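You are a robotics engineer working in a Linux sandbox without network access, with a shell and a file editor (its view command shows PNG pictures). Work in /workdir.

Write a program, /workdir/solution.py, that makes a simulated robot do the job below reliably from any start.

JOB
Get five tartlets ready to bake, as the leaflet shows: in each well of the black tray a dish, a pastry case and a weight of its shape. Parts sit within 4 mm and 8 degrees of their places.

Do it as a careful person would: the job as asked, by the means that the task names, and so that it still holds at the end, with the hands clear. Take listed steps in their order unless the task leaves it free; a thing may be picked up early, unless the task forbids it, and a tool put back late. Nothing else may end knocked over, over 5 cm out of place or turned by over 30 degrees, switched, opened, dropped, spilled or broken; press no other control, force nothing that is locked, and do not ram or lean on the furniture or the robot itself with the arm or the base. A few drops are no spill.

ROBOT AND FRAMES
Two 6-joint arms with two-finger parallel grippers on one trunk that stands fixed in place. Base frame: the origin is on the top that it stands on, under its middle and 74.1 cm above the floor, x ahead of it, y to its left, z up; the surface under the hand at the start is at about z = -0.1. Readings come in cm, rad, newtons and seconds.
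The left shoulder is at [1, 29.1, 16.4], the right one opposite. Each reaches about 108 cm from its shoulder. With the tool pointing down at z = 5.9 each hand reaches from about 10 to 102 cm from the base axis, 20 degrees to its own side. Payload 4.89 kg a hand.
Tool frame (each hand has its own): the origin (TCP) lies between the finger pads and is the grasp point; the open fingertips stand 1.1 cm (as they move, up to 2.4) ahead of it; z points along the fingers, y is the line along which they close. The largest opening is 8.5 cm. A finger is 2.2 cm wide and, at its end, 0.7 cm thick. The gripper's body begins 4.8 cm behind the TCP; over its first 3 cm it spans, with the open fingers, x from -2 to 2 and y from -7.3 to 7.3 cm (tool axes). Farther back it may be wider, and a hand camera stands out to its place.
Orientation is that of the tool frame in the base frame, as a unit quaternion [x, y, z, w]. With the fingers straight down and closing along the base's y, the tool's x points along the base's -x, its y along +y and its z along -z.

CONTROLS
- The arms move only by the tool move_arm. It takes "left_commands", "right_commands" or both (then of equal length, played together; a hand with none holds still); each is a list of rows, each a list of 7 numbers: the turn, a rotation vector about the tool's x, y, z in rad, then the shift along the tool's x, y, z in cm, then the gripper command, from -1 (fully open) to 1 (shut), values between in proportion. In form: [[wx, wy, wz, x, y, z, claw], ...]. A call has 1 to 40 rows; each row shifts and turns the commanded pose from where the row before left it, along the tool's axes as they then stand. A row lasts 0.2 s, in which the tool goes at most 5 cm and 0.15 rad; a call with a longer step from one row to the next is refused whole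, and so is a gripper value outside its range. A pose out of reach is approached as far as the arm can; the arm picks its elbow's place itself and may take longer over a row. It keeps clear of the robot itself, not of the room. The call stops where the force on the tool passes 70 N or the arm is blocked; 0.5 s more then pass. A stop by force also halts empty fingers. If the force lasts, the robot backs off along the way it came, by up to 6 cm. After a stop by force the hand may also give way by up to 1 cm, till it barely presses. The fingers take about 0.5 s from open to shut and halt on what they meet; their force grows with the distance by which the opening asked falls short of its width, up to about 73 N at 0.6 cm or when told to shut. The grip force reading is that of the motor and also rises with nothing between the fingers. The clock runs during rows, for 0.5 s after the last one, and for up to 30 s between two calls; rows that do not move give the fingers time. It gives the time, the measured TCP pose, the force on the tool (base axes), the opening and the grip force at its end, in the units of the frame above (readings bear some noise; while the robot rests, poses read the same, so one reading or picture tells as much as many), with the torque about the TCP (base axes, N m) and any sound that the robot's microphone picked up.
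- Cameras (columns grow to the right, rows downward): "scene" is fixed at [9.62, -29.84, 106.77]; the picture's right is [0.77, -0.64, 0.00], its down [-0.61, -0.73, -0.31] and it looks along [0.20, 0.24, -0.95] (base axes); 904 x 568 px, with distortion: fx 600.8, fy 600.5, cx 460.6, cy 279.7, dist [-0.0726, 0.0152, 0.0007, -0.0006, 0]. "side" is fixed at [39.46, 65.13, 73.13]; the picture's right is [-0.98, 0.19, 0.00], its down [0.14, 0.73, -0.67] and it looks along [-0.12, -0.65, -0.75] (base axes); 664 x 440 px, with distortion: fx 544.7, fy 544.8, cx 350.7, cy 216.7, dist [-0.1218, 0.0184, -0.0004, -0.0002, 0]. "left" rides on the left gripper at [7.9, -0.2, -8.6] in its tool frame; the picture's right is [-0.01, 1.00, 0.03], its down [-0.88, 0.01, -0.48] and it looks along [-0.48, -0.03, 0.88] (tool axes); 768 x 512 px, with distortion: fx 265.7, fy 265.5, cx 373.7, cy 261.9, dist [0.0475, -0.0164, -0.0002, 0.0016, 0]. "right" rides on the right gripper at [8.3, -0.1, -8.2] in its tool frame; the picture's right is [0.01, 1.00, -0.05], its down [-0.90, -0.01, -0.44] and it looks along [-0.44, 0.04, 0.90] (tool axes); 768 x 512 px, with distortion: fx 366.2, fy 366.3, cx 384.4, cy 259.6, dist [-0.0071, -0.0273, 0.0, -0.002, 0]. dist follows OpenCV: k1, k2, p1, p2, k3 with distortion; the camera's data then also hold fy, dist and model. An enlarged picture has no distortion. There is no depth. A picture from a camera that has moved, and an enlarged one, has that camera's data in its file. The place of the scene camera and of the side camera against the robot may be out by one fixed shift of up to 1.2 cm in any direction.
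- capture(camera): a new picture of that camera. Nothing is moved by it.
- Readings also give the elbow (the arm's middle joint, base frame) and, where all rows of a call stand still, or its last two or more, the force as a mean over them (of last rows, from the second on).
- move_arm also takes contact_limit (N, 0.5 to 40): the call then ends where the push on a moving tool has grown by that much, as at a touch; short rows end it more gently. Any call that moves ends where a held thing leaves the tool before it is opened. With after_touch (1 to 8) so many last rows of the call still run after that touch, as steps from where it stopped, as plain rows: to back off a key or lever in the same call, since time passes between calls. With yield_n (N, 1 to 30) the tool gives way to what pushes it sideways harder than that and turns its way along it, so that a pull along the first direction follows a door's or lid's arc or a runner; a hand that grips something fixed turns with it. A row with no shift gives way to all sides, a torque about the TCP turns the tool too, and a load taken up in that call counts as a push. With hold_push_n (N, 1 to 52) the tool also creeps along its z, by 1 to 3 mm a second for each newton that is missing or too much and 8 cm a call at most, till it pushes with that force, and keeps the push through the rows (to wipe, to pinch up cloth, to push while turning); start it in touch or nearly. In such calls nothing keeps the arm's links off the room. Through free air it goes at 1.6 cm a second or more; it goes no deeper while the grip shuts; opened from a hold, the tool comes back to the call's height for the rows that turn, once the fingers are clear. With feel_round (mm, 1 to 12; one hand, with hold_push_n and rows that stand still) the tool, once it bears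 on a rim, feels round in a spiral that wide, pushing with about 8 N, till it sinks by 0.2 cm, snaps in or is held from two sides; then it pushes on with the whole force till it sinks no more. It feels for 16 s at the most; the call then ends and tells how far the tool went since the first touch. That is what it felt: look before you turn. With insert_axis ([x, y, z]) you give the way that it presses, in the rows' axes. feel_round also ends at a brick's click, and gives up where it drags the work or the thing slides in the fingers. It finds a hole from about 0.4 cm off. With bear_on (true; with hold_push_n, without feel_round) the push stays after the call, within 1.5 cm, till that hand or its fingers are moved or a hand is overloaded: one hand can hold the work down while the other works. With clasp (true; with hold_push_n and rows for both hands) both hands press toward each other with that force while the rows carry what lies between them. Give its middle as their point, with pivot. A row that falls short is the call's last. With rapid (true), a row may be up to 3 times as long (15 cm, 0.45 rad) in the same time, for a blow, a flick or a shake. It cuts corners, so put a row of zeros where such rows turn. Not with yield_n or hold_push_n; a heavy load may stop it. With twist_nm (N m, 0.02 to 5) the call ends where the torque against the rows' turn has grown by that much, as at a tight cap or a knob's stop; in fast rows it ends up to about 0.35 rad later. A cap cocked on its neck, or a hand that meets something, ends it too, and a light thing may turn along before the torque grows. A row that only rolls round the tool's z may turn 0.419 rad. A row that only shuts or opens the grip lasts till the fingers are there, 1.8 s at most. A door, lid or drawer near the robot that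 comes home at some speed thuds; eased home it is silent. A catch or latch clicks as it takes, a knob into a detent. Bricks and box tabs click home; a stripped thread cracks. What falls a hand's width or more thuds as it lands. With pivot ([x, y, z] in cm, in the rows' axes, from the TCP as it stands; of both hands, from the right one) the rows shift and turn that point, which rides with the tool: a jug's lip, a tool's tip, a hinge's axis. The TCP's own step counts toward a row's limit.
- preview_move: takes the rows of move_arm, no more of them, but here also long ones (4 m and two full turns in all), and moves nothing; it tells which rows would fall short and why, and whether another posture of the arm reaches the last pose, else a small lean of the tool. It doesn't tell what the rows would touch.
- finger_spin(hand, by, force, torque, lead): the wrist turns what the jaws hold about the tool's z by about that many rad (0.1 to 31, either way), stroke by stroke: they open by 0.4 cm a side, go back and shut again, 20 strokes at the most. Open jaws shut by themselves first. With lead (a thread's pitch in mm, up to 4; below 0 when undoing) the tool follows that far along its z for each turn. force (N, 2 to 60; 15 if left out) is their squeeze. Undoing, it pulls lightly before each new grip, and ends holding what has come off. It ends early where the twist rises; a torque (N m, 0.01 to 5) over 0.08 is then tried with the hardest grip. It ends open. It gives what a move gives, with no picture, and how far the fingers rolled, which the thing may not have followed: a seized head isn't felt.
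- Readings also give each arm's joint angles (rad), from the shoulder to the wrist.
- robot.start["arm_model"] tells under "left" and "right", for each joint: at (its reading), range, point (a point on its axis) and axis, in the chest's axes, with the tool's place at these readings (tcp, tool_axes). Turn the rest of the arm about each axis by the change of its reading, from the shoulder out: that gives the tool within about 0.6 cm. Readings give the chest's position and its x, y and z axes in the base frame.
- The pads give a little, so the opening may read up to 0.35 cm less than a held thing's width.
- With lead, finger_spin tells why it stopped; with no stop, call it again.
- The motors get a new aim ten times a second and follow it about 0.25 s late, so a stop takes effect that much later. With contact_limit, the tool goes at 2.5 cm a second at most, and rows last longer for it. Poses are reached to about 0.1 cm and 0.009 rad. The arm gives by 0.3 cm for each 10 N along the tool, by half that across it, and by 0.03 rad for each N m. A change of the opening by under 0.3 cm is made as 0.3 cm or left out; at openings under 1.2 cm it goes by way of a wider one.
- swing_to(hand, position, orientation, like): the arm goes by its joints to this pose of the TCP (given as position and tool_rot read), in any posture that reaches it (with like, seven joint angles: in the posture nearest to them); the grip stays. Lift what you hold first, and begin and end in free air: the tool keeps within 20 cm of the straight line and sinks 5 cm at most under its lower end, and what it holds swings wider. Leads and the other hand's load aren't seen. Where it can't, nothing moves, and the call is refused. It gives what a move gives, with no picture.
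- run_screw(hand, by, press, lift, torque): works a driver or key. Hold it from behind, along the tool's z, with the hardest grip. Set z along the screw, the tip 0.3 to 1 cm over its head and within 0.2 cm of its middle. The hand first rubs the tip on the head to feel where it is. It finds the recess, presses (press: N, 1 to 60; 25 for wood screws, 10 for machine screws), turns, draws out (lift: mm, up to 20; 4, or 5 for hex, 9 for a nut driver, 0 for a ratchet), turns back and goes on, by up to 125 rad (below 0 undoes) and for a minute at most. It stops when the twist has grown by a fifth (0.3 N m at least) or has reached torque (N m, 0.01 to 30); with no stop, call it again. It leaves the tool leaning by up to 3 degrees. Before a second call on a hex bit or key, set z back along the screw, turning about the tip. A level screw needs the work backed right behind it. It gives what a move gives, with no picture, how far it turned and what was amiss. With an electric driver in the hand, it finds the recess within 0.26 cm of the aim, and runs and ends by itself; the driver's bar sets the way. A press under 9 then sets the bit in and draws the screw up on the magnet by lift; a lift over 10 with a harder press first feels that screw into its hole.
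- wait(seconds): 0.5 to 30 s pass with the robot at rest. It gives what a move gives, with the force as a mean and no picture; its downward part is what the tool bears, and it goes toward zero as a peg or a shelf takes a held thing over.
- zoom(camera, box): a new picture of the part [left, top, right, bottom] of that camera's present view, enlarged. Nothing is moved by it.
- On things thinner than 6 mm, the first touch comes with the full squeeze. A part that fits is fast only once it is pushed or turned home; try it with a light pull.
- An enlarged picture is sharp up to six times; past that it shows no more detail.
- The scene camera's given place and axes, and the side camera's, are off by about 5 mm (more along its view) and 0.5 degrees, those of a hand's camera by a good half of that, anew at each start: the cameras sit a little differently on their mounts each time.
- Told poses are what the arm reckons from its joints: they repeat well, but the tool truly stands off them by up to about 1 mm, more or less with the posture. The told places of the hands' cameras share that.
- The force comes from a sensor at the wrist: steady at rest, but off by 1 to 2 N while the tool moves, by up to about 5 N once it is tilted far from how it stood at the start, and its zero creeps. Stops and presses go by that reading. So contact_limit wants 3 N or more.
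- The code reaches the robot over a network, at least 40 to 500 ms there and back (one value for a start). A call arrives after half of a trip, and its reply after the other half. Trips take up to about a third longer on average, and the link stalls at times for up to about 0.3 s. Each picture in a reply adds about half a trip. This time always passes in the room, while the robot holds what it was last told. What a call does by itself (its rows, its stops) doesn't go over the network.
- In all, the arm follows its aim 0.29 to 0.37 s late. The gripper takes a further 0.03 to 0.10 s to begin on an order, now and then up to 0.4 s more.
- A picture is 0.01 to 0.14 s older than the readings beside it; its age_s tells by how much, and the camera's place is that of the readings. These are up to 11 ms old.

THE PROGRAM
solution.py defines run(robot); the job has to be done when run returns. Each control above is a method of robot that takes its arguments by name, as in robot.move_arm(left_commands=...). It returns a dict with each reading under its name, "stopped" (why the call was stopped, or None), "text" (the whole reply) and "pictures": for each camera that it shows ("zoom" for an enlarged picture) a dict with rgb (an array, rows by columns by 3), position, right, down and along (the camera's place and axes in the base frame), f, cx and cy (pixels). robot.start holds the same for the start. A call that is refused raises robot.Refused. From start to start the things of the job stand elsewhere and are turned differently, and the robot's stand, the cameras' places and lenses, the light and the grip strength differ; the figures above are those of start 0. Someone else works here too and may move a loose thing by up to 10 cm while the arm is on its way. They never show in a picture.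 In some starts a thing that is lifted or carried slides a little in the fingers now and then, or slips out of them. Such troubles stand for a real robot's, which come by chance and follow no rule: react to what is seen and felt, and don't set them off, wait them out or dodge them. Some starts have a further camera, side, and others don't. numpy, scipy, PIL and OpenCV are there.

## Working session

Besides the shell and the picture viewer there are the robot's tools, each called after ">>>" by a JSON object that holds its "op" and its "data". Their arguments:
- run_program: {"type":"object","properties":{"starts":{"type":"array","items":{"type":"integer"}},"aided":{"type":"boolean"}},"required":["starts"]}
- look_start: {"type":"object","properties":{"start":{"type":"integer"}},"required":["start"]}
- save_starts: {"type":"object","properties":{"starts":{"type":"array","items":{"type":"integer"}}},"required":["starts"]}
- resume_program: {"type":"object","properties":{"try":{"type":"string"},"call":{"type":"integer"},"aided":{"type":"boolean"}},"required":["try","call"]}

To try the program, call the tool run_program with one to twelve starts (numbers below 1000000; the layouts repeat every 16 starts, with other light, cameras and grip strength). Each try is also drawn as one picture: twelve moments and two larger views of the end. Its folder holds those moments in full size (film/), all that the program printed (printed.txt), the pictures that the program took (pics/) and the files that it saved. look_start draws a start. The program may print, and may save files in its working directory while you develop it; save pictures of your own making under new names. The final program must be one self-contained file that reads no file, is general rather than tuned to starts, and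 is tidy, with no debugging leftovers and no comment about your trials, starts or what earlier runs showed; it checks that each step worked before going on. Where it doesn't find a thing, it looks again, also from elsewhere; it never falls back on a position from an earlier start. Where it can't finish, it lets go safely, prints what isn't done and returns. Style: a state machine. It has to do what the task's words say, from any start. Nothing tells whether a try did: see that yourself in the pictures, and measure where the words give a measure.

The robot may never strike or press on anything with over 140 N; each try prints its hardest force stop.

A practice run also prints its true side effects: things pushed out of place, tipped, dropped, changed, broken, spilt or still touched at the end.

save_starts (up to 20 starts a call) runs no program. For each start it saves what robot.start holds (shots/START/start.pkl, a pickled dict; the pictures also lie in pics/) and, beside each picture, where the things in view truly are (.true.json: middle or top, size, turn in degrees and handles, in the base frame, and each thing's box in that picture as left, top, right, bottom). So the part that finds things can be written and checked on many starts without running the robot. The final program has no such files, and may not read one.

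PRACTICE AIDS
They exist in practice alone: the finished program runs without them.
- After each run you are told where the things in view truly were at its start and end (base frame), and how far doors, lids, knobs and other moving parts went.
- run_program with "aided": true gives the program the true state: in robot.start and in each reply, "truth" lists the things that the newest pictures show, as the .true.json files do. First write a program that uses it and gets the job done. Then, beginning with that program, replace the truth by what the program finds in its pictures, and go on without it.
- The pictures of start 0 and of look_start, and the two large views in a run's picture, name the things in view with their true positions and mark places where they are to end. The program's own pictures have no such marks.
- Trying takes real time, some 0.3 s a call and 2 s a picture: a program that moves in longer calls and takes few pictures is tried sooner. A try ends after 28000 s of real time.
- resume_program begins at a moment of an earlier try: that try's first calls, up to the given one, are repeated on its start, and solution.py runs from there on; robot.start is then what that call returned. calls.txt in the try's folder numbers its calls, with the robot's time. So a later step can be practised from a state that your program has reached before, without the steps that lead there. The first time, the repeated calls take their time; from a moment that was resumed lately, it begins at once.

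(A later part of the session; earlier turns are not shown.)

>>> {"op": "run_program", "data": {"starts": [88,92,96,97,98,99,100,101], "aided": true}}

```text
start 88: the program ran to its end; ended at 636 s after 370 calls; force stops 0; side effects: none; picture: runs/025_start88/film.png
truly, at the start (base frame, cm): tartlet tray middle [27.8, 8.0, 0.4], turned -96.0 degrees; round tartlet dish middle [20.9, -15.9, 1.8], turned 45.0 degrees; round pastry case middle [29.4, -37.7, 2.0], turned 61.0 degrees; round pastry weight middle [42.6, 21.6, 2.7], turned -59.0 degrees; round tartlet dish middle [22.2, 38.8, 1.8], turned -157.0 degrees; round pastry case middle [10.7, -20.3, 1.0], turned -62.0 degrees; round pastry weight middle [42.7, 7.9, 2.7], turned 15.0 degrees; round tartlet dish middle [17.5, 25.0, 0.8], turned -53.0 degrees; round pastry case middle [30.4, 27.1, 2.0], turned 135.0 degrees; round pastry weight middle [40.6, 2.7, 2.7], turned 163.0 degrees; square tartlet dish middle [30.3, -22.6, 1.8], turned 70.0 degrees; square pastry case middle [36.8, 43.4, 2.0], turned -45.0 degrees; square pastry weight middle [41.8, 14.9, 2.7], turned 127.0 degrees; square tartlet dish middle [17.2, 49.0, 0.8], turned -139.0 degrees; square pastry case middle [19.0, -28.4, 2.0], turned -117.0 degrees; square pastry weight middle [42.0, -6.3, 2.7], turned 137.0 degrees
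truly, at the end (base frame, cm): tartlet tray middle [27.8, 8.0, 0.4], turned -96.0 degrees; round tartlet dish middle [30.9, -1.2, 1.2], turned 53.0 degrees; round pastry case middle [31.9, 7.5, 1.8], turned 71.0 degrees; round pastry weight middle [32.9, 16.4, 2.9], turned -66.0 degrees; round tartlet dish middle [31.9, 7.5, 1.2], turned 166.0 degrees; round pastry case middle [30.8, -1.2, 1.8], turned -51.0 degrees; round pastry weight middle [31.9, 7.6, 2.9], turned 9.0 degrees; round tartlet dish middle [32.9, 16.3, 1.2], turned -59.0 degrees; round pastry case middle [32.8, 16.3, 1.8], turned 129.0 degrees; round pastry weight middle [30.8, -1.3, 2.9], turned 163.0 degrees; square tartlet dish middle [23.0, 4.1, 1.2], turned 84.0 degrees; square pastry case middle [24.0, 12.8, 1.8], turned -96.0 degrees; square pastry weight middle [23.9, 12.9, 2.9], turned 174.0 degrees; square tartlet dish middle [24.0, 12.8, 1.2], turned 175.0 degrees; square pastry case middle [23.0, 4.0, 1.8], turned -96.0 degrees; square pastry weight middle [23.0, 4.1, 2.9], turned 173.0 degrees
Setback: the square case has to be found again: it slipped out of the fingers.
Setback: the round weight has to be found again: it slipped out of the fingers.
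All five tartlets are ready to bake.

start 92: the program ran to its end; ended at 612 s after 428 calls; force stops 0; side effects: none; picture: runs/025_start92/film.png
truly, at the start (base frame, cm): tartlet tray middle [27.5, 8.1, -0.1], turned -96.0 degrees; round tartlet dish middle [40.7, 31.0, 1.0], turned 20.0 degrees; round pastry case middle [37.2, -13.8, 1.2], turned 170.0 degrees; round pastry weight middle [45.8, 20.2, 2.2], turned 79.0 degrees; round tartlet dish middle [26.1, 52.2, 0.8], turned 164.0 degrees; round pastry case middle [13.0, -29.7, 0.5], turned -1.0 degrees; round pastry weight middle [41.2, 5.1, 2.2], turned -165.0 degrees; round tartlet dish middle [27.9, 23.3, 1.4], turned -46.0 degrees; round pastry case middle [25.8, -10.5, 1.5], turned -32.0 degrees; round pastry weight middle [44.9, -5.9, 1.7], turned 83.0 degrees; square tartlet dish middle [31.4, -33.0, 1.3], turned 128.0 degrees; square pastry case middle [38.0, 47.8, 1.5], turned 108.0 degrees; square pastry weight middle [38.2, 20.4, 1.7], turned -106.0 degrees; square tartlet dish middle [21.0, 37.2, 1.0], turned -176.0 degrees; square pastry case middle [15.4, -8.7, 0.5], turned 67.0 degrees; square pastry weight middle [38.4, -2.0, 2.2], turned 149.0 degrees
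truly, at the end (base frame, cm): tartlet tray middle [27.4, 8.1, -0.1], turned -96.0 degrees; round tartlet dish middle [30.5, -1.2, 0.7], turned 27.0 degrees; round pastry case middle [32.6, 16.4, 1.3], turned -167.0 degrees; round pastry weight middle [32.5, 16.4, 2.3], turned 73.0 degrees; round tartlet dish middle [31.5, 7.6, 0.7], turned 100.0 degrees; round pastry case middle [30.6, -1.2, 1.3], turned 39.0 degrees; round pastry weight middle [31.6, 7.7, 2.3], turned -171.0 degrees; round tartlet dish middle [32.5, 16.4, 0.7], turned -51.0 degrees; round pastry case middle [31.6, 7.7, 1.3], turned -21.0 degrees; round pastry weight middle [30.6, -1.1, 2.3], turned 81.0 degrees; square tartlet dish middle [22.7, 4.1, 0.7], turned 173.0 degrees; square pastry case middle [23.7, 12.9, 1.3], turned 83.0 degrees; square pastry weight middle [23.6, 13.0, 2.3], turned 173.0 degrees; square tartlet dish middle [23.7, 13.0, 0.7], turned 174.0 degrees; square pastry case middle [22.7, 4.2, 1.3], turned 83.0 degrees; square pastry weight middle [22.7, 4.2, 2.3], turned 174.0 degrees
Setback: the square dish has to be found again: it isn't where it was.
Setback: the square dish has to be found again: no hand can get at it.
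Setback: the square dish didn't go in.
Setback: the square dish didn't go in.
Setback: the square dish has to be found again: it was set down.
All five tartlets are ready to bake.

start 96: the program ran to its end; ended at 555 s after 311 calls; force stops 0; side effects: none; picture: runs/025_start96/film.png
truly, at the start (base frame, cm): tartlet tray middle [26.7, -12.9, 0.5], turned -86.0 degrees; round tartlet dish middle [37.0, 16.3, 1.9], turned 141.0 degrees; round pastry case middle [38.0, -42.7, 2.1], turned -34.0 degrees; round pastry weight middle [43.1, 2.1, 2.8], turned -159.0 degrees; round tartlet dish middle [23.2, 32.1, 1.9], turned 16.0 degrees; round pastry case middle [34.0, -51.2, 2.1], turned -79.0 degrees; round pastry weight middle [42.3, -8.7, 2.8], turned 99.0 degrees; round tartlet dish middle [28.2, 7.4, 1.9], turned -28.0 degrees; round pastry case middle [19.7, -35.9, 1.1], turned -172.0 degrees; round pastry weight middle [42.3, -3.2, 2.8], turned 69.0 degrees; square tartlet dish middle [31.5, 32.1, 1.9], turned 64.0 degrees; square pastry case middle [27.7, -44.6, 2.1], turned 30.0 degrees; square pastry weight middle [44.3, -23.1, 2.8], turned 172.0 degrees; square tartlet dish middle [13.3, 29.9, 0.9], turned -142.0 degrees; square pastry case middle [19.0, -44.6, 1.1], turned 97.0 degrees; square pastry weight middle [43.3, -17.5, 2.8], turned 154.0 degrees
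truly, at the end (base frame, cm): tartlet tray middle [26.7, -12.9, 0.5], turned -86.0 degrees; round tartlet dish middle [30.9, -12.8, 1.3], turned 147.0 degrees; round pastry case middle [30.8, -12.7, 1.9], turned -16.0 degrees; round pastry weight middle [30.2, -3.9, 3.0], turned -157.0 degrees; round tartlet dish middle [31.5, -21.6, 1.3], turned 10.0 degrees; round pastry case middle [31.5, -21.5, 1.9], turned -60.0 degrees; round pastry weight middle [31.4, -21.5, 3.0], turned 101.0 degrees; round tartlet dish middle [30.3, -4.0, 1.3], turned -25.0 degrees; round pastry case middle [30.3, -3.9, 1.9], turned -134.0 degrees; round pastry weight middle [30.8, -12.6, 3.0], turned 71.0 degrees; square tartlet dish middle [22.8, -17.7, 1.3], turned 93.0 degrees; square pastry case middle [22.2, -8.9, 1.9], turned 4.0 degrees; square pastry weight middle [22.1, -8.8, 3.0], turned -176.0 degrees; square tartlet dish middle [22.2, -8.9, 1.3], turned -175.0 degrees; square pastry case middle [22.7, -17.7, 1.9], turned 93.0 degrees; square pastry weight middle [22.8, -17.7, 3.0], turned 93.0 degrees
All five tartlets are ready to bake.

start 97: the program ran to its end; ended at 499 s after 314 calls; force stops 0; side effects: none; picture: runs/025_start97/film.png
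truly, at the start (base frame, cm): tartlet tray middle [19.0, -10.2, 0.1], turned 111.0 degrees; round tartlet dish middle [32.5, 15.4, 1.6], turned 180.0 degrees; round pastry case middle [39.6, -39.8, 1.8], turned 83.0 degrees; round pastry weight middle [38.9, 5.4, 2.5], turned -62.0 degrees; round tartlet dish middle [22.1, 36.3, 0.6], turned -78.0 degrees; round pastry case middle [22.5, -46.9, 0.8], turned 55.0 degrees; round pastry weight middle [42.5, -6.3, 2.5], turned -19.0 degrees; round tartlet dish middle [19.5, 6.6, 1.6], turned 16.0 degrees; round pastry case middle [17.6, -31.4, 0.8], turned -145.0 degrees; round pastry weight middle [38.9, -19.2, 2.0], turned -87.0 degrees; square tartlet dish middle [32.6, 25.3, 1.6], turned -19.0 degrees; square pastry case middle [43.7, -47.9, 1.8], turned -61.0 degrees; square pastry weight middle [40.1, -1.2, 2.5], turned -76.0 degrees; square tartlet dish middle [11.8, 19.6, 0.6], turned 131.0 degrees; square pastry case middle [27.9, -40.5, 1.8], turned 107.0 degrees; square pastry weight middle [41.9, -14.4, 2.5], turned 153.0 degrees
truly, at the end (base frame, cm): tartlet tray middle [19.0, -10.2, 0.1], turned 111.0 degrees; round tartlet dish middle [18.2, -19.8, 1.0], turned 171.0 degrees; round pastry case middle [11.8, -3.5, 1.6], turned -30.0 degrees; round pastry weight middle [15.2, -11.7, 2.6], turned -70.0 degrees; round tartlet dish middle [11.9, -3.4, 1.0], turned -132.0 degrees; round pastry case middle [18.2, -19.9, 1.6], turned 61.0 degrees; round pastry weight middle [18.2, -19.9, 2.6], turned -29.0 degrees; round tartlet dish middle [15.1, -11.6, 1.0], turned 7.0 degrees; round pastry case middle [15.1, -11.7, 1.6], turned -138.0 degrees; round pastry weight middle [11.8, -3.3, 2.6], turned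 -127.0 degrees; square tartlet dish middle [24.5, -12.7, 1.0], turned -70.0 degrees; square pastry case middle [24.5, -12.7, 1.6], turned 22.0 degrees; square pastry weight middle [24.6, -12.9, 2.6], turned -69.0 degrees; square tartlet dish middle [21.2, -4.6, 1.0], turned 111.0 degrees; square pastry case middle [21.3, -4.5, 1.6], turned 111.0 degrees; square pastry weight middle [21.3, -4.4, 2.6], turned 112.0 degrees
All five tartlets are ready to bake.

start 98: the program ran to its end; ended at 536 s after 327 calls; force stops 0; side effects: none; picture: runs/025_start98/film.png
truly, at the start (base frame, cm): tartlet tray middle [26.5, -9.8, 0.3], turned -84.0 degrees; round tartlet dish middle [29.8, 10.6, 1.7], turned -117.0 degrees; round pastry case middle [29.1, -53.6, 1.5], turned -56.0 degrees; round pastry weight middle [38.1, 2.5, 2.6], turned -17.0 degrees; round tartlet dish middle [38.2, -48.9, 1.7], turned 64.0 degrees; round pastry case middle [19.1, -45.2, 0.9], turned 4.0 degrees; round pastry weight middle [41.5, -10.7, 2.6], turned 148.0 degrees; round tartlet dish middle [11.9, 4.0, 0.7], turned -123.0 degrees; round pastry case middle [18.6, -25.6, 1.4], turned -128.0 degrees; round pastry weight middle [42.1, -22.2, 2.6], turned -147.0 degrees; square tartlet dish middle [33.7, 26.0, 1.6], turned -11.0 degrees; square pastry case middle [16.6, 28.2, 1.9], turned 164.0 degrees; square pastry weight middle [39.7, -3.5, 2.6], turned -122.0 degrees; square tartlet dish middle [23.1, 22.5, 1.7], turned -29.0 degrees; square pastry case middle [26.1, -36.9, 1.9], turned -112.0 degrees; square pastry weight middle [42.0, -16.9, 2.6], turned 58.0 degrees
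truly, at the end (base frame, cm): tartlet tray middle [26.5, -9.8, 0.3], turned -84.0 degrees; round tartlet dish middle [30.6, -9.5, 1.1], turned -126.0 degrees; round pastry case middle [31.6, -18.1, 1.7], turned -21.0 degrees; round pastry weight middle [29.9, -0.7, 2.8], turned -26.0 degrees; round tartlet dish middle [31.6, -18.2, 1.1], turned 70.0 degrees; round pastry case middle [30.7, -9.3, 1.7], turned 10.0 degrees; round pastry weight middle [30.7, -9.4, 2.8], turned 154.0 degrees; round tartlet dish middle [29.7, -0.6, 1.1], turned -132.0 degrees; round pastry case middle [29.8, -0.6, 1.7], turned -123.0 degrees; round pastry weight middle [31.5, -18.1, 2.8], turned -142.0 degrees; square tartlet dish middle [22.7, -14.7, 1.1], turned 6.0 degrees; square pastry case middle [21.9, -5.9, 1.7], turned -175.0 degrees; square pastry weight middle [22.8, -14.7, 2.8], turned -174.0 degrees; square tartlet dish middle [21.9, -6.0, 1.1], turned -84.0 degrees; square pastry case middle [22.7, -14.6, 1.7], turned -174.0 degrees; square pastry weight middle [21.9, -6.0, 2.8], turned 5.0 degrees
All five tartlets are ready to bake.

start 99: the program ran to its end; ended at 682 s after 378 calls; force stops 0; side effects: none; picture: runs/025_start99/film.png
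truly, at the start (base frame, cm): tartlet tray middle [18.3, -0.2, 0.2], turned -86.0 degrees; round tartlet dish middle [21.9, -40.8, 1.7], turned -18.0 degrees; round pastry case middle [25.1, -30.7, 1.9], turned 68.0 degrees; round pastry weight middle [43.2, -10.9, 2.6], turned -9.0 degrees; round tartlet dish middle [26.8, 43.1, 1.4], turned 37.0 degrees; round pastry case middle [26.3, 18.1, 1.9], turned -99.0 degrees; round pastry weight middle [40.6, -5.8, 2.6], turned 97.0 degrees; round tartlet dish middle [32.4, -21.9, 1.7], turned 30.0 degrees; round pastry case middle [21.2, -21.3, 1.9], turned -48.0 degrees; round pastry weight middle [44.7, -15.8, 2.6], turned 152.0 degrees; square tartlet dish middle [40.4, 31.7, 1.7], turned -19.0 degrees; square pastry case middle [35.4, -41.3, 1.9], turned 170.0 degrees; square pastry weight middle [42.3, 1.7, 2.6], turned -85.0 degrees; square tartlet dish middle [21.6, 28.7, 0.7], turned 95.0 degrees; square pastry case middle [37.7, 15.7, 1.9], turned 55.0 degrees; square pastry weight middle [40.4, 9.4, 2.6], turned -29.0 degrees
truly, at the end (base frame, cm): tartlet tray middle [18.3, -0.2, 0.2], turned -86.0 degrees; round tartlet dish middle [23.2, -8.7, 1.1], turned 16.0 degrees; round pastry case middle [22.4, 0.1, 1.7], turned 73.0 degrees; round pastry weight middle [22.4, 0.0, 2.7], turned -18.0 degrees; round tartlet dish middle [21.8, 8.9, 1.1], turned 25.0 degrees; round pastry case middle [21.8, 8.9, 1.7], turned -95.0 degrees; round pastry weight middle [21.7, 8.8, 2.7], turned 102.0 degrees; round tartlet dish middle [22.4, 0.2, 1.1], turned 34.0 degrees; round pastry case middle [23.1, -8.7, 1.7], turned -45.0 degrees; round pastry weight middle [23.1, -8.7, 2.7], turned 156.0 degrees; square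 tartlet dish middle [14.4, -4.9, 1.1], turned -86.0 degrees; square pastry case middle [13.8, 3.9, 1.7], turned 4.0 degrees; square pastry weight middle [14.2, -4.9, 2.7], turned -86.0 degrees; square tartlet dish middle [13.8, 3.8, 1.1], turned 94.0 degrees; square pastry case middle [14.3, -4.8, 1.7], turned 3.0 degrees; square pastry weight middle [13.8, 3.8, 2.7], turned 3.0 degrees
Setback: the square case has to be found again: it slipped out of the fingers.
Setback: the round weight has to be found again: it slipped out of the fingers.
Setback: a part seems to have left its place.
All five tartlets are ready to bake.

start 100: the simulator could not run this start; take another

start 101: the program ran to its end; ended at 494 s after 306 calls; force stops 0; side effects: none; picture: runs/025_start101/film.png
truly, at the start (base frame, cm): tartlet tray middle [22.5, 0.9, 0.1], turned -93.0 degrees; round tartlet dish middle [30.1, -29.4, 1.5], turned 108.0 degrees; round pastry case middle [32.7, 28.9, 1.7], turned 79.0 degrees; round pastry weight middle [40.7, 14.7, 2.4], turned 165.0 degrees; round tartlet dish middle [22.9, 44.0, 1.1], turned -48.0 degrees; round pastry case middle [18.3, -30.2, 1.7], turned 164.0 degrees; round pastry weight middle [41.6, 8.3, 2.4], turned 38.0 degrees; round tartlet dish middle [21.2, 16.4, 1.5], turned 73.0 degrees; round pastry case middle [12.1, -26.7, 0.7], turned -102.0 degrees; round pastry weight middle [40.5, -11.1, 2.4], turned -135.0 degrees; square tartlet dish middle [31.2, -17.4, 1.5], turned 111.0 degrees; square pastry case middle [26.9, 23.9, 1.7], turned 147.0 degrees; square pastry weight middle [41.9, 1.3, 2.4], turned 67.0 degrees; square tartlet dish middle [33.3, 38.6, 1.5], turned 90.0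 degrees; square pastry case middle [15.7, -16.7, 1.3], turned 53.0 degrees; square pastry weight middle [40.0, -5.5, 2.4], turned 26.0 degrees
truly, at the end (base frame, cm): tartlet tray middle [22.5, 0.9, 0.1], turned -93.0 degrees; round tartlet dish middle [26.1, -8.2, 0.9], turned 119.0 degrees; round pastry case middle [26.7, 0.6, 1.5], turned 76.0 degrees; round pastry weight middle [27.1, 9.4, 2.5], turned 162.0 degrees; round tartlet dish middle [26.8, 0.7, 0.9], turned -22.0 degrees; round pastry case middle [27.2, 9.4, 1.5], turned 165.0 degrees; round pastry weight middle [26.6, 0.7, 2.5], turned 39.0 degrees; round tartlet dish middle [27.1, 9.4, 0.9], turned 69.0 degrees; round pastry case middle [26.2, -8.2, 1.5], turned -88.0 degrees; round pastry weight middle [26.1, -8.1, 2.5], turned -138.0 degrees; square tartlet dish middle [18.5, 5.5, 0.9], turned 87.0 degrees; square pastry case middle [18.5, 5.4, 1.5], turned 177.0 degrees; square pastry weight middle [18.5, 5.4, 2.5], turned 87.0 degrees; square tartlet dish middle [18.0, -3.3, 0.9], turned 87.0 degrees; square pastry case middle [18.1, -3.3, 1.5], turned -3.0 degrees; square pastry weight middle [18.0, -3.4, 2.5], turned -3.0 degrees
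All five tartlets are ready to bake.
```

```bash
cd /workdir && cat mk.sh && ls . src dev runs | head -150 && wc -l src/*
```

```text
#!/bin/bash
# mk.sh [final | extra dev files]
cd /workdir
if [ "$1" = final ]; then cat src/[a-f]_*.py > solution.py; else cat src/[a-f]_*.py dev/rec.py dev/trace.py "$@" > solution.py; fi
python3 -m py_compile solution.py && rm -rf __pycache__
.:
dev
mk.sh
pics
runs
shots
solution.py
src
src_v1
src_v2
src_v3
start0

dev:
S.pkl
a.png
b.png
c.png
c0.py
c1.py
c2.py
cl.py
d0.py
d1.py
d2.py
dent.py
det.pkl
e0.py
ed.py
exp1.py
exp2.py
exp3.py
exp4.py
exp5.py
exp_base.py
f0.py
f1.py
f2.py
f3.py
g0.py
g1.py
h0.py
hook1.py
hook2.py
hook3.py
hook4.py
hook5.py
j.py
k0.py
k1.py
k2.py
k3.py
k4.py
lib.py
m0.py
m1.py
mont.py
o1
o2
p0.py
p1.py
pv.py
q.py
q2.py
rec.py
s0.py
sh.py
t0.py
t1.py
t2.py
t3.py
t4.py
t5.py
t6.py
t7.py
trace.py
trays.pkl
truecal.pkl
util.py
v0.py
w0.py

runs:
002_start0
003_start16
004_start16
005_start0
005_start4
006_start12
007_start33
007_start34
007_start35
007_start36
007_start37
007_start39
007_start42
007_start43
007_start45
007_start46
008_start12
009_start12
009_start36
010_start12
011_start36
011_start48
011_start49
011_start50
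011_start51
011_start53
012_start52
012_start54
012_start55
012_start56
012_start57
012_start58
013_start64
013_start73
014_start59
014_start60
014_start61
014_start62
014_start63
014_start80
014_start81
014_start82
014_start83
014_start84
015_start61
016_start61
017_start61
018_start62
019_start55
019_start61
019_start62
020_start61
020_start62
020_start85
020_start86
021_start87
021_start88
021_start89
021_start90
021_start91
021_start92
022_start55
023_start55
024_start88
024_start89
024_start92
024_start93
  243 src/a_things.py
  174 src/b_vision.py
  185 src/c_find.py
  230 src/d_arm.py
  318 src/e_plan.py
  374 src/f_job.py
 1524 total
```

```bash
cd /workdir && cat src/a_things.py src/b_vision.py
```

```text
"""Gets five tartlets ready to bake: a dish, a pastry case and a weight in each well of the tray.

The hand cameras find every thing by fitting its outline to the edges in their pictures. A planner
picks the arm and the grasp, and a state machine (class Job) does the leaflet's steps in their order
and checks each one. Lengths are in cm, angles in rad, and poses are 4 x 4 matrices in the base frame.
"""
import itertools
from dataclasses import dataclass, field, replace
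from enum import Enum, auto
from functools import cached_property, lru_cache

import cv2
import numpy as np
from scipy.ndimage import gaussian_filter1d, maximum_filter
from scipy.optimize import least_squares
from scipy.spatial.transform import Rotation

# ---------------------------------------------------------------------------------------------
# Poses
# ---------------------------------------------------------------------------------------------

X, Y, Z = np.eye(3)


def pose_of(position=(0, 0, 0), turn=(0, 0, 0)):
    """The pose (or stack of poses) with this position and rotation vector."""
    position, turn = np.broadcast_arrays(np.asarray(position, float), np.asarray(turn, float))
    pose = np.tile(np.eye(4), position.shape[:-1] + (1, 1))
    pose[..., :3, :3] = Rotation.from_rotvec(turn.reshape(-1, 3).copy()).as_matrix().reshape(turn.shape + (3,))
    pose[..., :3, 3] = position
    return pose


def tool_pose(position, yaw, lean=0.0):
    """A tool that points down; a positive lean, about its closing axis, raises its camera."""
    return pose_of(position, np.multiply.outer(yaw, Z)) @ pose_of(turn=np.multiply.outer(np.pi + lean, Y))


def shifted(pose, shift):
    return pose_of(shift) @ pose


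def transform(pose, points):
    return points @ np.swapaxes(pose[..., :3, :3], -1, -2) + pose[..., None, :3, 3]


def between(a, b):
    """Pose b as seen from pose a."""
    return np.linalg.inv(a) @ b


def turn_of(pose):
    return Rotation.from_matrix(pose[..., :3, :3]).as_rotvec()


def yaw_of(pose):
    return np.arctan2(pose[..., 1, 0] - pose[..., 0, 1], pose[..., 0, 0] + pose[..., 1, 1])


def tilt_of(pose):
    return np.arccos(np.clip(np.abs(pose[..., 2, 2]), 0, 1))


def stands(pose):
    """Whether a part is more or less upright."""
    return pose[2, 2] > 0.8


def levelled(pose):
    return pose_of(pose[:3, 3], yaw_of(pose) * Z)


def wrap(angle, period=2 * np.pi):
    return (angle + period / 2) % period - period / 2


def norm(vectors):
    return np.linalg.norm(vectors, axis=-1)


def dot(a, b):
    return np.einsum("...i,...i", a, b)


def apart(a, b):
    """The distance between two poses, seen from above."""
    return norm(a[..., :2, 3] - b[..., :2, 3])


def segment_distance(points, a, b):
    along = np.sum((points - a) * (b - a), -1) / np.sum((b - a) ** 2, -1)
    return norm(points - a - np.clip(along, 0, 1)[..., None] * (b - a))


def outline_distance(xy, half, radius):
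    """Signed distance to a rectangle with round corners (a circle, if radius equals half)."""
    q = np.abs(xy) - half + np.asarray(radius)[..., None]
    return norm(np.maximum(q, 0)) + np.minimum(q.max(-1), 0) - radius


# ---------------------------------------------------------------------------------------------
# The things of the job. Each has its origin in the middle of its top.
# ---------------------------------------------------------------------------------------------

EDGE = np.dtype([("point", float, 3), ("normal", float, 3), ("facing", float, 3), ("centre", float, 3),
                 ("half", float, 3), ("radius", float), ("bright", float), ("trust", float), ("slopes", float, 2)])
ALL_ROUND, FAR_SIDE, NEAR_SIDE = (-np.inf, np.inf), (0.0, np.inf), (-np.inf, 0.0)


def outline(centre, half, radius, count, bright, trust=1.0, slopes=ALL_ROUND):
    """Points along a level outline. bright is +1 if it is lighter inside, -1 if darker, 0 if either.

    A point counts while the line of sight, going down, runs outward over it within the range of slopes.
    """
    radius = min(radius, np.min(half))
    angle = np.linspace(0, 2 * np.pi, 361) + 1e-6
    normal = np.c_[np.cos(angle), np.sin(angle)]
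    point = np.sign(normal) * (np.asarray(half) - radius) + radius * normal
    arc = np.r_[0, np.cumsum(norm(np.diff(point, axis=0)))]
    at = (np.arange(count) + 0.5) * arc[-1] / count
    edges = np.zeros(count, EDGE)
    for axis in (0, 1):
        edges["point"][:, axis] = np.interp(at, arc, point[:, axis])
        edges["normal"][:, axis] = np.interp(at, arc, normal[:, axis])
    edges["point"] += centre
    edges["centre"], edges["half"], edges["radius"] = centre, np.r_[half * np.ones(2), np.inf], radius
    edges["facing"], edges["bright"], edges["trust"], edges["slopes"] = Z, bright, trust, slopes
    return edges


def strokes(points, tangents, eye, trust):
    """Points on edges that run any way in space, each as a piece of a wide circle that faces the eye."""
    normals = np.cross(tangents, eye - points)
    edges = np.zeros(len(points), EDGE)
    edges["point"], edges["normal"] = points, normals / norm(normals)[:, None]
    edges["facing"], edges["trust"], edges["slopes"] = np.cross(edges["normal"], tangents), trust, ALL_ROUND
    edges["centre"], edges["half"], edges["radius"] = points - 50 * edges["normal"], 50, 50
    return edges[norm(normals) > 0.35 * norm(eye - points)]


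NO_BALLS = np.zeros((0, 4))


@dataclass(eq=False)
class Model:
    layer: str
    shape: str
    height: float
    edges: np.ndarray
    solids: list                  # as (half width, corner radius, bottom, top, taper); the widest first
    grip_width: float = 0.0
    blockers: np.ndarray = field(default_factory=NO_BALLS.copy)    # balls that can hide its own edges
    wall: float = 99.0

    @property
    def name(self):
        return f"{self.shape} {self.layer}"

    @property
    def half(self):
        return self.solids[0][0]

    @cached_property
    def rings(self):
        """The top and bottom outline of each solid."""
        return [(outline((0, 0, top), half, corner, int(24 * half), 0),
                 outline((0, 0, bottom), half - taper, corner - taper, int(24 * half), 0))
                for half, corner, bottom, top, taper in self.solids]

    @cached_property
    def hull(self):
        """The points of these outlines, as balls of no size."""
        return np.concatenate([ring["point"] for pair in self.rings for ring in pair]) @ np.eye(3, 4)

    def distance(self, points):
        """About how far these points, given in its own frame, are from it."""
        gaps = []
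        for half, corner, bottom, top, taper in self.solids:
            beside = outline_distance(points[..., :2], half, corner)
            beside += taper * np.clip((top - points[..., 2]) / (top - bottom), 0, 1)
            gaps.append(np.max([beside, -beside - self.wall, points[..., 2] - top, bottom - points[..., 2]], 0))
        return np.min(gaps, 0)

    def seen_from(self, eye):
        """The model with the edges that show from any place, which is given in its own frame."""
        found = []
        for top, bottom in self.rings:
            sides = top["point"] - bottom["point"]
            tangents = np.cross(Z, top["normal"])
            front = dot(np.cross(tangents, sides), eye - top["point"]) > 0
            for ring, up in ((top, 1), (bottom, -1)):
                end_shows = up * (eye - ring["point"][0])[2] > 0
                shows = front | end_shows
                found.append(strokes(ring["point"][shows], tangents[shows], eye, 1 - 0.5 * (front & end_shows)[shows]))
            for i in np.flatnonzero(front != np.roll(front, 1)):
                points = np.linspace(bottom["point"][i], top["point"][i], int(norm(sides[i]) / 0.2) + 2)[1:-1]
                found.append(strokes(points, sides[i] / norm(sides[i]), eye, 1))
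        edges = np.concatenate(found)
        on_the_way = edges["point"] + np.arange(0.2, 4, 0.3)[:, None, None] * eye / norm(eye)
        return replace(self, edges=edges[self.distance(on_the_way).min(0) > -0.04], blockers=NO_BALLS)


def cup_model(layer, shape, width, height):
    """A tapered cup: its rim from outside, the near rim from inside, and its foot where that shows."""
    half, taper = width / 2, 0.6
    corner = half if shape == "round" else 1.1
    edges = np.r_[outline((0, 0, -0.14), half - 0.02, corner - 0.02, 64, +1),
                  outline((0, 0, -0.04), half - 0.24, corner - 0.1, 64, -1, 0.8, (-np.inf, 0.1)),
                  outline((0, 0, -height), half - taper, corner - taper, 56, 0, 0.8, (-np.inf, -0.38))]
    return Model(layer, shape, height, edges, [(half, corner, -height, 0, taper)], width, wall=0.25)


def weight_model(shape, width):
    half, height, plate, knob = width / 2, 3.8, -2.92, 0.75
    corner = half if shape == "round" else 0.85
    edges = np.r_[outline((0, 0, plate), half - 0.05, corner - 0.05, 64, +1),
                  outline((0, 0, 0), knob - 0.09, knob - 0.09, 24, +1, trust=0.7)]
    blockers = np.array([[0, 0, z, 0.85] for z in (-0.5, -1.0, -1.5)] + [[0, 0, -2.4, 0.55]])
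    solids = [(half, corner, -height, plate, 0.25), (0.4, 0.4, plate, -1.3, 0.0), (knob, knob, -1.3, 0, 0.0)]
    return Model("weight", shape, height, edges, solids, 2 * knob, blockers)


@lru_cache(maxsize=None)
def tray_model(filled):
    """The tray; what stands in the filled wells hides their edges, and some of its own."""
    mouths = [outline((x, y, 0), *WELL_MOUTH[shape], 24, 0, trust=0.6, slopes=FAR_SIDE)
              for well, (shape, x, y) in enumerate(WELLS) if well not in filled]
    edges = np.concatenate([outline((0, 0, 0), TRAY_HALF, 1.3, 110, -0.3, slopes=FAR_SIDE),
                            outline((0, 0, -1.1), TRAY_HALF, 1.3, 110, -1, trust=0.8, slopes=NEAR_SIDE), *mouths])
    blockers = np.reshape([(*WELLS[well][1:], 0.8, 3.1) for well in filled], (-1, 4))
    return Model("tray", "black", 1.1, edges, [(TRAY_HALF, 1.3, -1.1, 0, 0)], blockers=blockers)


LAYERS = ("dish", "case", "weight")
MODELS = {(model.layer, model.shape): model for model in (
    cup_model("dish", "round", 5.9, 2.0), cup_model("dish", "square", 5.5, 2.0),
    cup_model("case", "round", 5.4, 2.4), cup_model("case", "square", 5.0, 2.4),
    weight_model("round", 3.9), weight_model("square", 3.5))}
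SEAT_HEIGHT = {"dish": 1.33, "case": 2.08, "weight": 3.86}      # of a seated part's top over the tray's
WELLS = (("round", -8.8, 4.2), ("round", 0.0, 4.2), ("round", 8.8, 4.2),
         ("square", -4.4, -4.2), ("square", 4.4, -4.2))
WELL_MOUTH = {"round": (2.76, 2.76), "square": (2.57, 0.9)}     # half width and corner radius
TRAY_HALF = np.array([13.0, 8.0])


# ---------------------------------------------------------------------------------------------
# Fitting outlines to pictures
# ---------------------------------------------------------------------------------------------

EDGE_NOISE = 0.05


def camera_pose(picture):
    axes = np.array([picture["right"], picture["down"], picture["along"]], float).T
    return pose_of(picture["position"], Rotation.from_matrix(axes).as_rotvec())


def spread(across, up, tilt, yaw):
    """How far a pose may be off: along its own axes, then about them."""
    return np.array([across, across, up, tilt, tilt, yaw], float)


class View:
    """An enlarged picture (which has no distortion) and the pose of its camera."""

    def __init__(self, picture, pose, blockers=NO_BALLS, cast=0.05):
        self.image = cv2.GaussianBlur(np.log(np.asarray(picture["rgb"], np.float32) + 25), (0, 0), 0.7)
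        self.focal, self.centre = picture["f"], np.array([picture["cx"], picture["cy"]]) - 0.5
        self.pose, self.blockers, self.cast = pose, blockers, cast

    @property
    def eye(self):
        return self.pose[:3, 3]

    def project(self, points):
        local = (points - self.eye) @ self.pose[:3, :3]
        return local[..., :2] / np.maximum(local[..., 2:], 1e-3) * self.focal + self.centre

    def covers(self, points):
        pixels = self.project(points)
        return np.all((pixels > 2) & (pixels < np.array(self.image.shape[1::-1]) - 3), -1)

    def shows(self, points, blockers=NO_BALLS):
        """Which points lie in the picture and behind none of the blocking balls."""
        balls = np.r_[self.blockers, blockers]
        crossed = segment_distance(balls[:, :3], self.eye, points[:, None]) < balls[:, 3]
        outside = norm(points[:, None] - balls[:, :3]) > balls[:, 3] + 0.3
        return self.covers(points) & ~np.any(crossed & outside, 1)

    def colours(self, points):
        """The logarithm of the colour at these points in space."""
        pixels = self.project(points).reshape(len(points), -1, 2).astype(np.float32)
        return cv2.remap(self.image, pixels, None, cv2.INTER_LINEAR,
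                         borderMode=cv2.BORDER_REPLICATE).reshape(points.shape)

    def slide(self, point, height):
        """The point at this height that looks the same as the given one."""
        return self.eye + (point - self.eye) * (height - self.eye[2]) / (point[2] - self.eye[2])


@dataclass(eq=False)
class Sighting:
    """A model as fitted to one view. score is the share of its visible outline that edges confirm."""
    model: Model
    view: View
    pose: np.ndarray
    score: float = 0.0
    visible: float = 0.0
    edges: np.ndarray = None
    rays: np.ndarray = None
    weights: np.ndarray = None


def misfit(edges, pose, scale, eye, rays):
    """How far outside its outline each ray passes."""
    start, rays = (eye - pose[:3, 3]) @ pose[:3, :3] / scale - edges["centre"], rays @ pose[:3, :3] / scale
    depth = dot(start, edges["facing"]) / np.minimum(dot(rays, edges["facing"]), -1e-3)
    return outline_distance(start - rays * depth[:, None], edges["half"], edges["radius"])


def find_edges(view, points, normals, tangents, bright, reach):
    """The four strongest edges that cross each normal within reach: their offsets and strengths."""
    step = max(0.02, 0.5 * np.median(norm(points - view.eye)) / view.focal)
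    offsets = np.arange(-reach - 4 * step, reach + 4 * step, step)
    lanes = np.array([-2, -1, 0, 1, 2])[:, None] * 1.5 * step
    colours = np.exp(view.colours(points[:, None, None] + offsets[:, None, None] * normals[:, None, None]
                                  + lanes * tangents[:, None, None]))
    across = gaussian_filter1d(colours.mean(2), 1.2, axis=1, order=1)
    along = gaussian_filter1d(colours[:, :, 3] - colours[:, :, 1], 1.2, axis=1) / 3
    contrast, faint = norm(across) + 1e-4, 0.015 * colours.mean((2, 3))
    agrees = -across.sum(-1) / (np.sqrt(3) * contrast) * bright[:, None]
    strength = contrast / (contrast + faint) * contrast ** 2 / (contrast ** 2 + 2 * norm(along) ** 2)
    strength *= np.clip(1 + 0.7 * agrees, 0.3, 1)
    before, here, after = contrast[:, :-2], contrast[:, 1:-1], contrast[:, 2:]
    strength = strength[:, 1:-1] * ((here > before) & (here >= after))
    exact = offsets[1:-1] + step * np.clip(0.5 * (after - before) / (2 * here - before - after + 1e-9), -1, 1)
    best = np.argsort(-strength, 1)[:, :4]
    return np.take_along_axis(exact, best, 1), np.take_along_axis(strength, best, 1)


def best_change(slopes, offsets, strengths, trust, done, limits, guesses):
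    """The change of pose that the edges support best, and each point's edge and support after it.

    Each guess starts from a few edges drawn at random, and then settles on the edges near it.
    """
    count = len(slopes)
    rng = np.random.default_rng(0)
    rows = np.arange(count)
    outer = (slopes[:, :, None] * slopes[:, None]).reshape(count, -1)

    def solve(weights, targets, noise):
        pull = (noise / limits) ** 2
        matrix = (weights @ outer).reshape(-1, 6, 6) + np.diag(pull)
        return np.linalg.solve(matrix, (-(weights * targets) @ slopes - pull * done)[..., None])[..., 0]

    def support(changes, noise):
        near = strengths * np.exp(-0.5 * ((offsets + (changes @ slopes.T)[..., None]) / noise) ** 2)
        return offsets[rows, near.argmax(-1)], near.max(-1)

    drawn = (strengths ** 2 * rng.random((guesses,) + strengths.shape)).argmax(-1)
    chosen = rng.random((guesses, count)) < rng.uniform(3, 9, (guesses, 1)) * trust / trust.sum()
    chosen[0] = False
    changes = solve(chosen * 1.0, offsets[rows, drawn], 2 * EDGE_NOISE)
    changes[0] = 0
    for noise in EDGE_NOISE * np.array([2, 1.5, 1.5, 1, 1]):
        targets, weights = support(changes, noise)
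        changes = solve(weights * trust, targets, 2 * noise)
    targets, weights = support(changes, 1.3 * EDGE_NOISE)
    merit = weights @ trust / trust.sum() - 0.01 * np.sum(((done + changes) / limits) ** 2, 1)
    best = merit.argmax()
    return changes[best], targets[best], weights[best]


def match(view, model, pose, limits, reach, scale=1.0, guesses=150):
    """Fits the model to the edges that lie within reach of its outline at the given pose."""
    done = np.zeros(6)
    for reach, guesses in ((reach, guesses), (min(reach, 0.4), guesses // 3), (0.2, 1)):
        placed = pose @ np.diag(np.r_[scale * np.ones(3), 1])
        shown = model if stands(pose) or not model.solids else model.seen_from(between(pose, view.pose)[:3, 3])
        edges = shown.edges
        points, normals = transform(placed, edges["point"]), edges["normal"] @ pose[:3, :3].T
        slope = dot(normals, points - view.eye) / np.maximum((view.eye - points) @ pose[:3, 2], 1e-3)
        clear = (slope > edges["slopes"][:, 0]) & (slope < edges["slopes"][:, 1])
        seen = clear & view.shows(points, np.c_[transform(placed, shown.blockers[:, :3]), shown.blockers[:, 3]])
        if seen.sum() < 16:
            return Sighting(model, view, pose)
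        edges, points, normals = edges[seen], points[seen], normals[seen]
        offsets, strengths = find_edges(view, points, normals, np.cross(edges["facing"] @ pose[:3, :3].T, normals),
                                        edges["bright"], reach)
        probes = pose @ pose_of(1e-3 * np.eye(7, 3), 1e-3 * np.eye(7, 3, -3))
        misfits = np.array([misfit(edges, probe, scale, view.eye, points - view.eye) for probe in probes])
        change, targets, weights = best_change((misfits[:6] - misfits[6]).T / 1e-3, offsets, strengths,
                                               edges["trust"], done, limits, guesses)
        done += change
        pose = pose @ pose_of(change[:3], change[3:])
    weights = weights * edges["trust"]
    return Sighting(model, view, pose, weights.sum() / edges["trust"].sum(), seen.sum() / clear.sum(),
                    edges, points + targets[:, None] * normals - view.eye, weights)


def fuse(sightings, pose, limits, scale, scale_limit):
    """The pose and size that suit several sightings of one thing. Each camera may be a little off."""
    def unpack(x):
        return pose @ pose_of(x[:3] * limits[:3], x[3:6] * limits[3:]), scale + x[6] * scale_limit

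    def residuals(x):
        misfits = misfit(edges, *unpack(x), eyes + x[7:].reshape(-1, 3)[owner] * doubts, rays)
        return np.r_[x, np.arcsinh(misfits / EDGE_NOISE) * weights]

    owner = np.repeat(range(len(sightings)), [len(sighting.edges) for sighting in sightings])
    edges = np.concatenate([sighting.edges for sighting in sightings])
    rays = np.concatenate([sighting.rays for sighting in sightings])
    weights = np.concatenate([np.sqrt(sighting.weights) / 2 for sighting in sightings])
    eyes = np.array([sighting.view.eye for sighting in sightings])[owner]
    doubts = 1.2e-4 * norm(eyes - pose[:3, 3])[:, None] ** 2
    start = np.zeros(7 + 3 * len(sightings))
    return unpack(least_squares(residuals, start, method="lm", ftol=1e-4, max_nfev=20 * len(start)).x)
```

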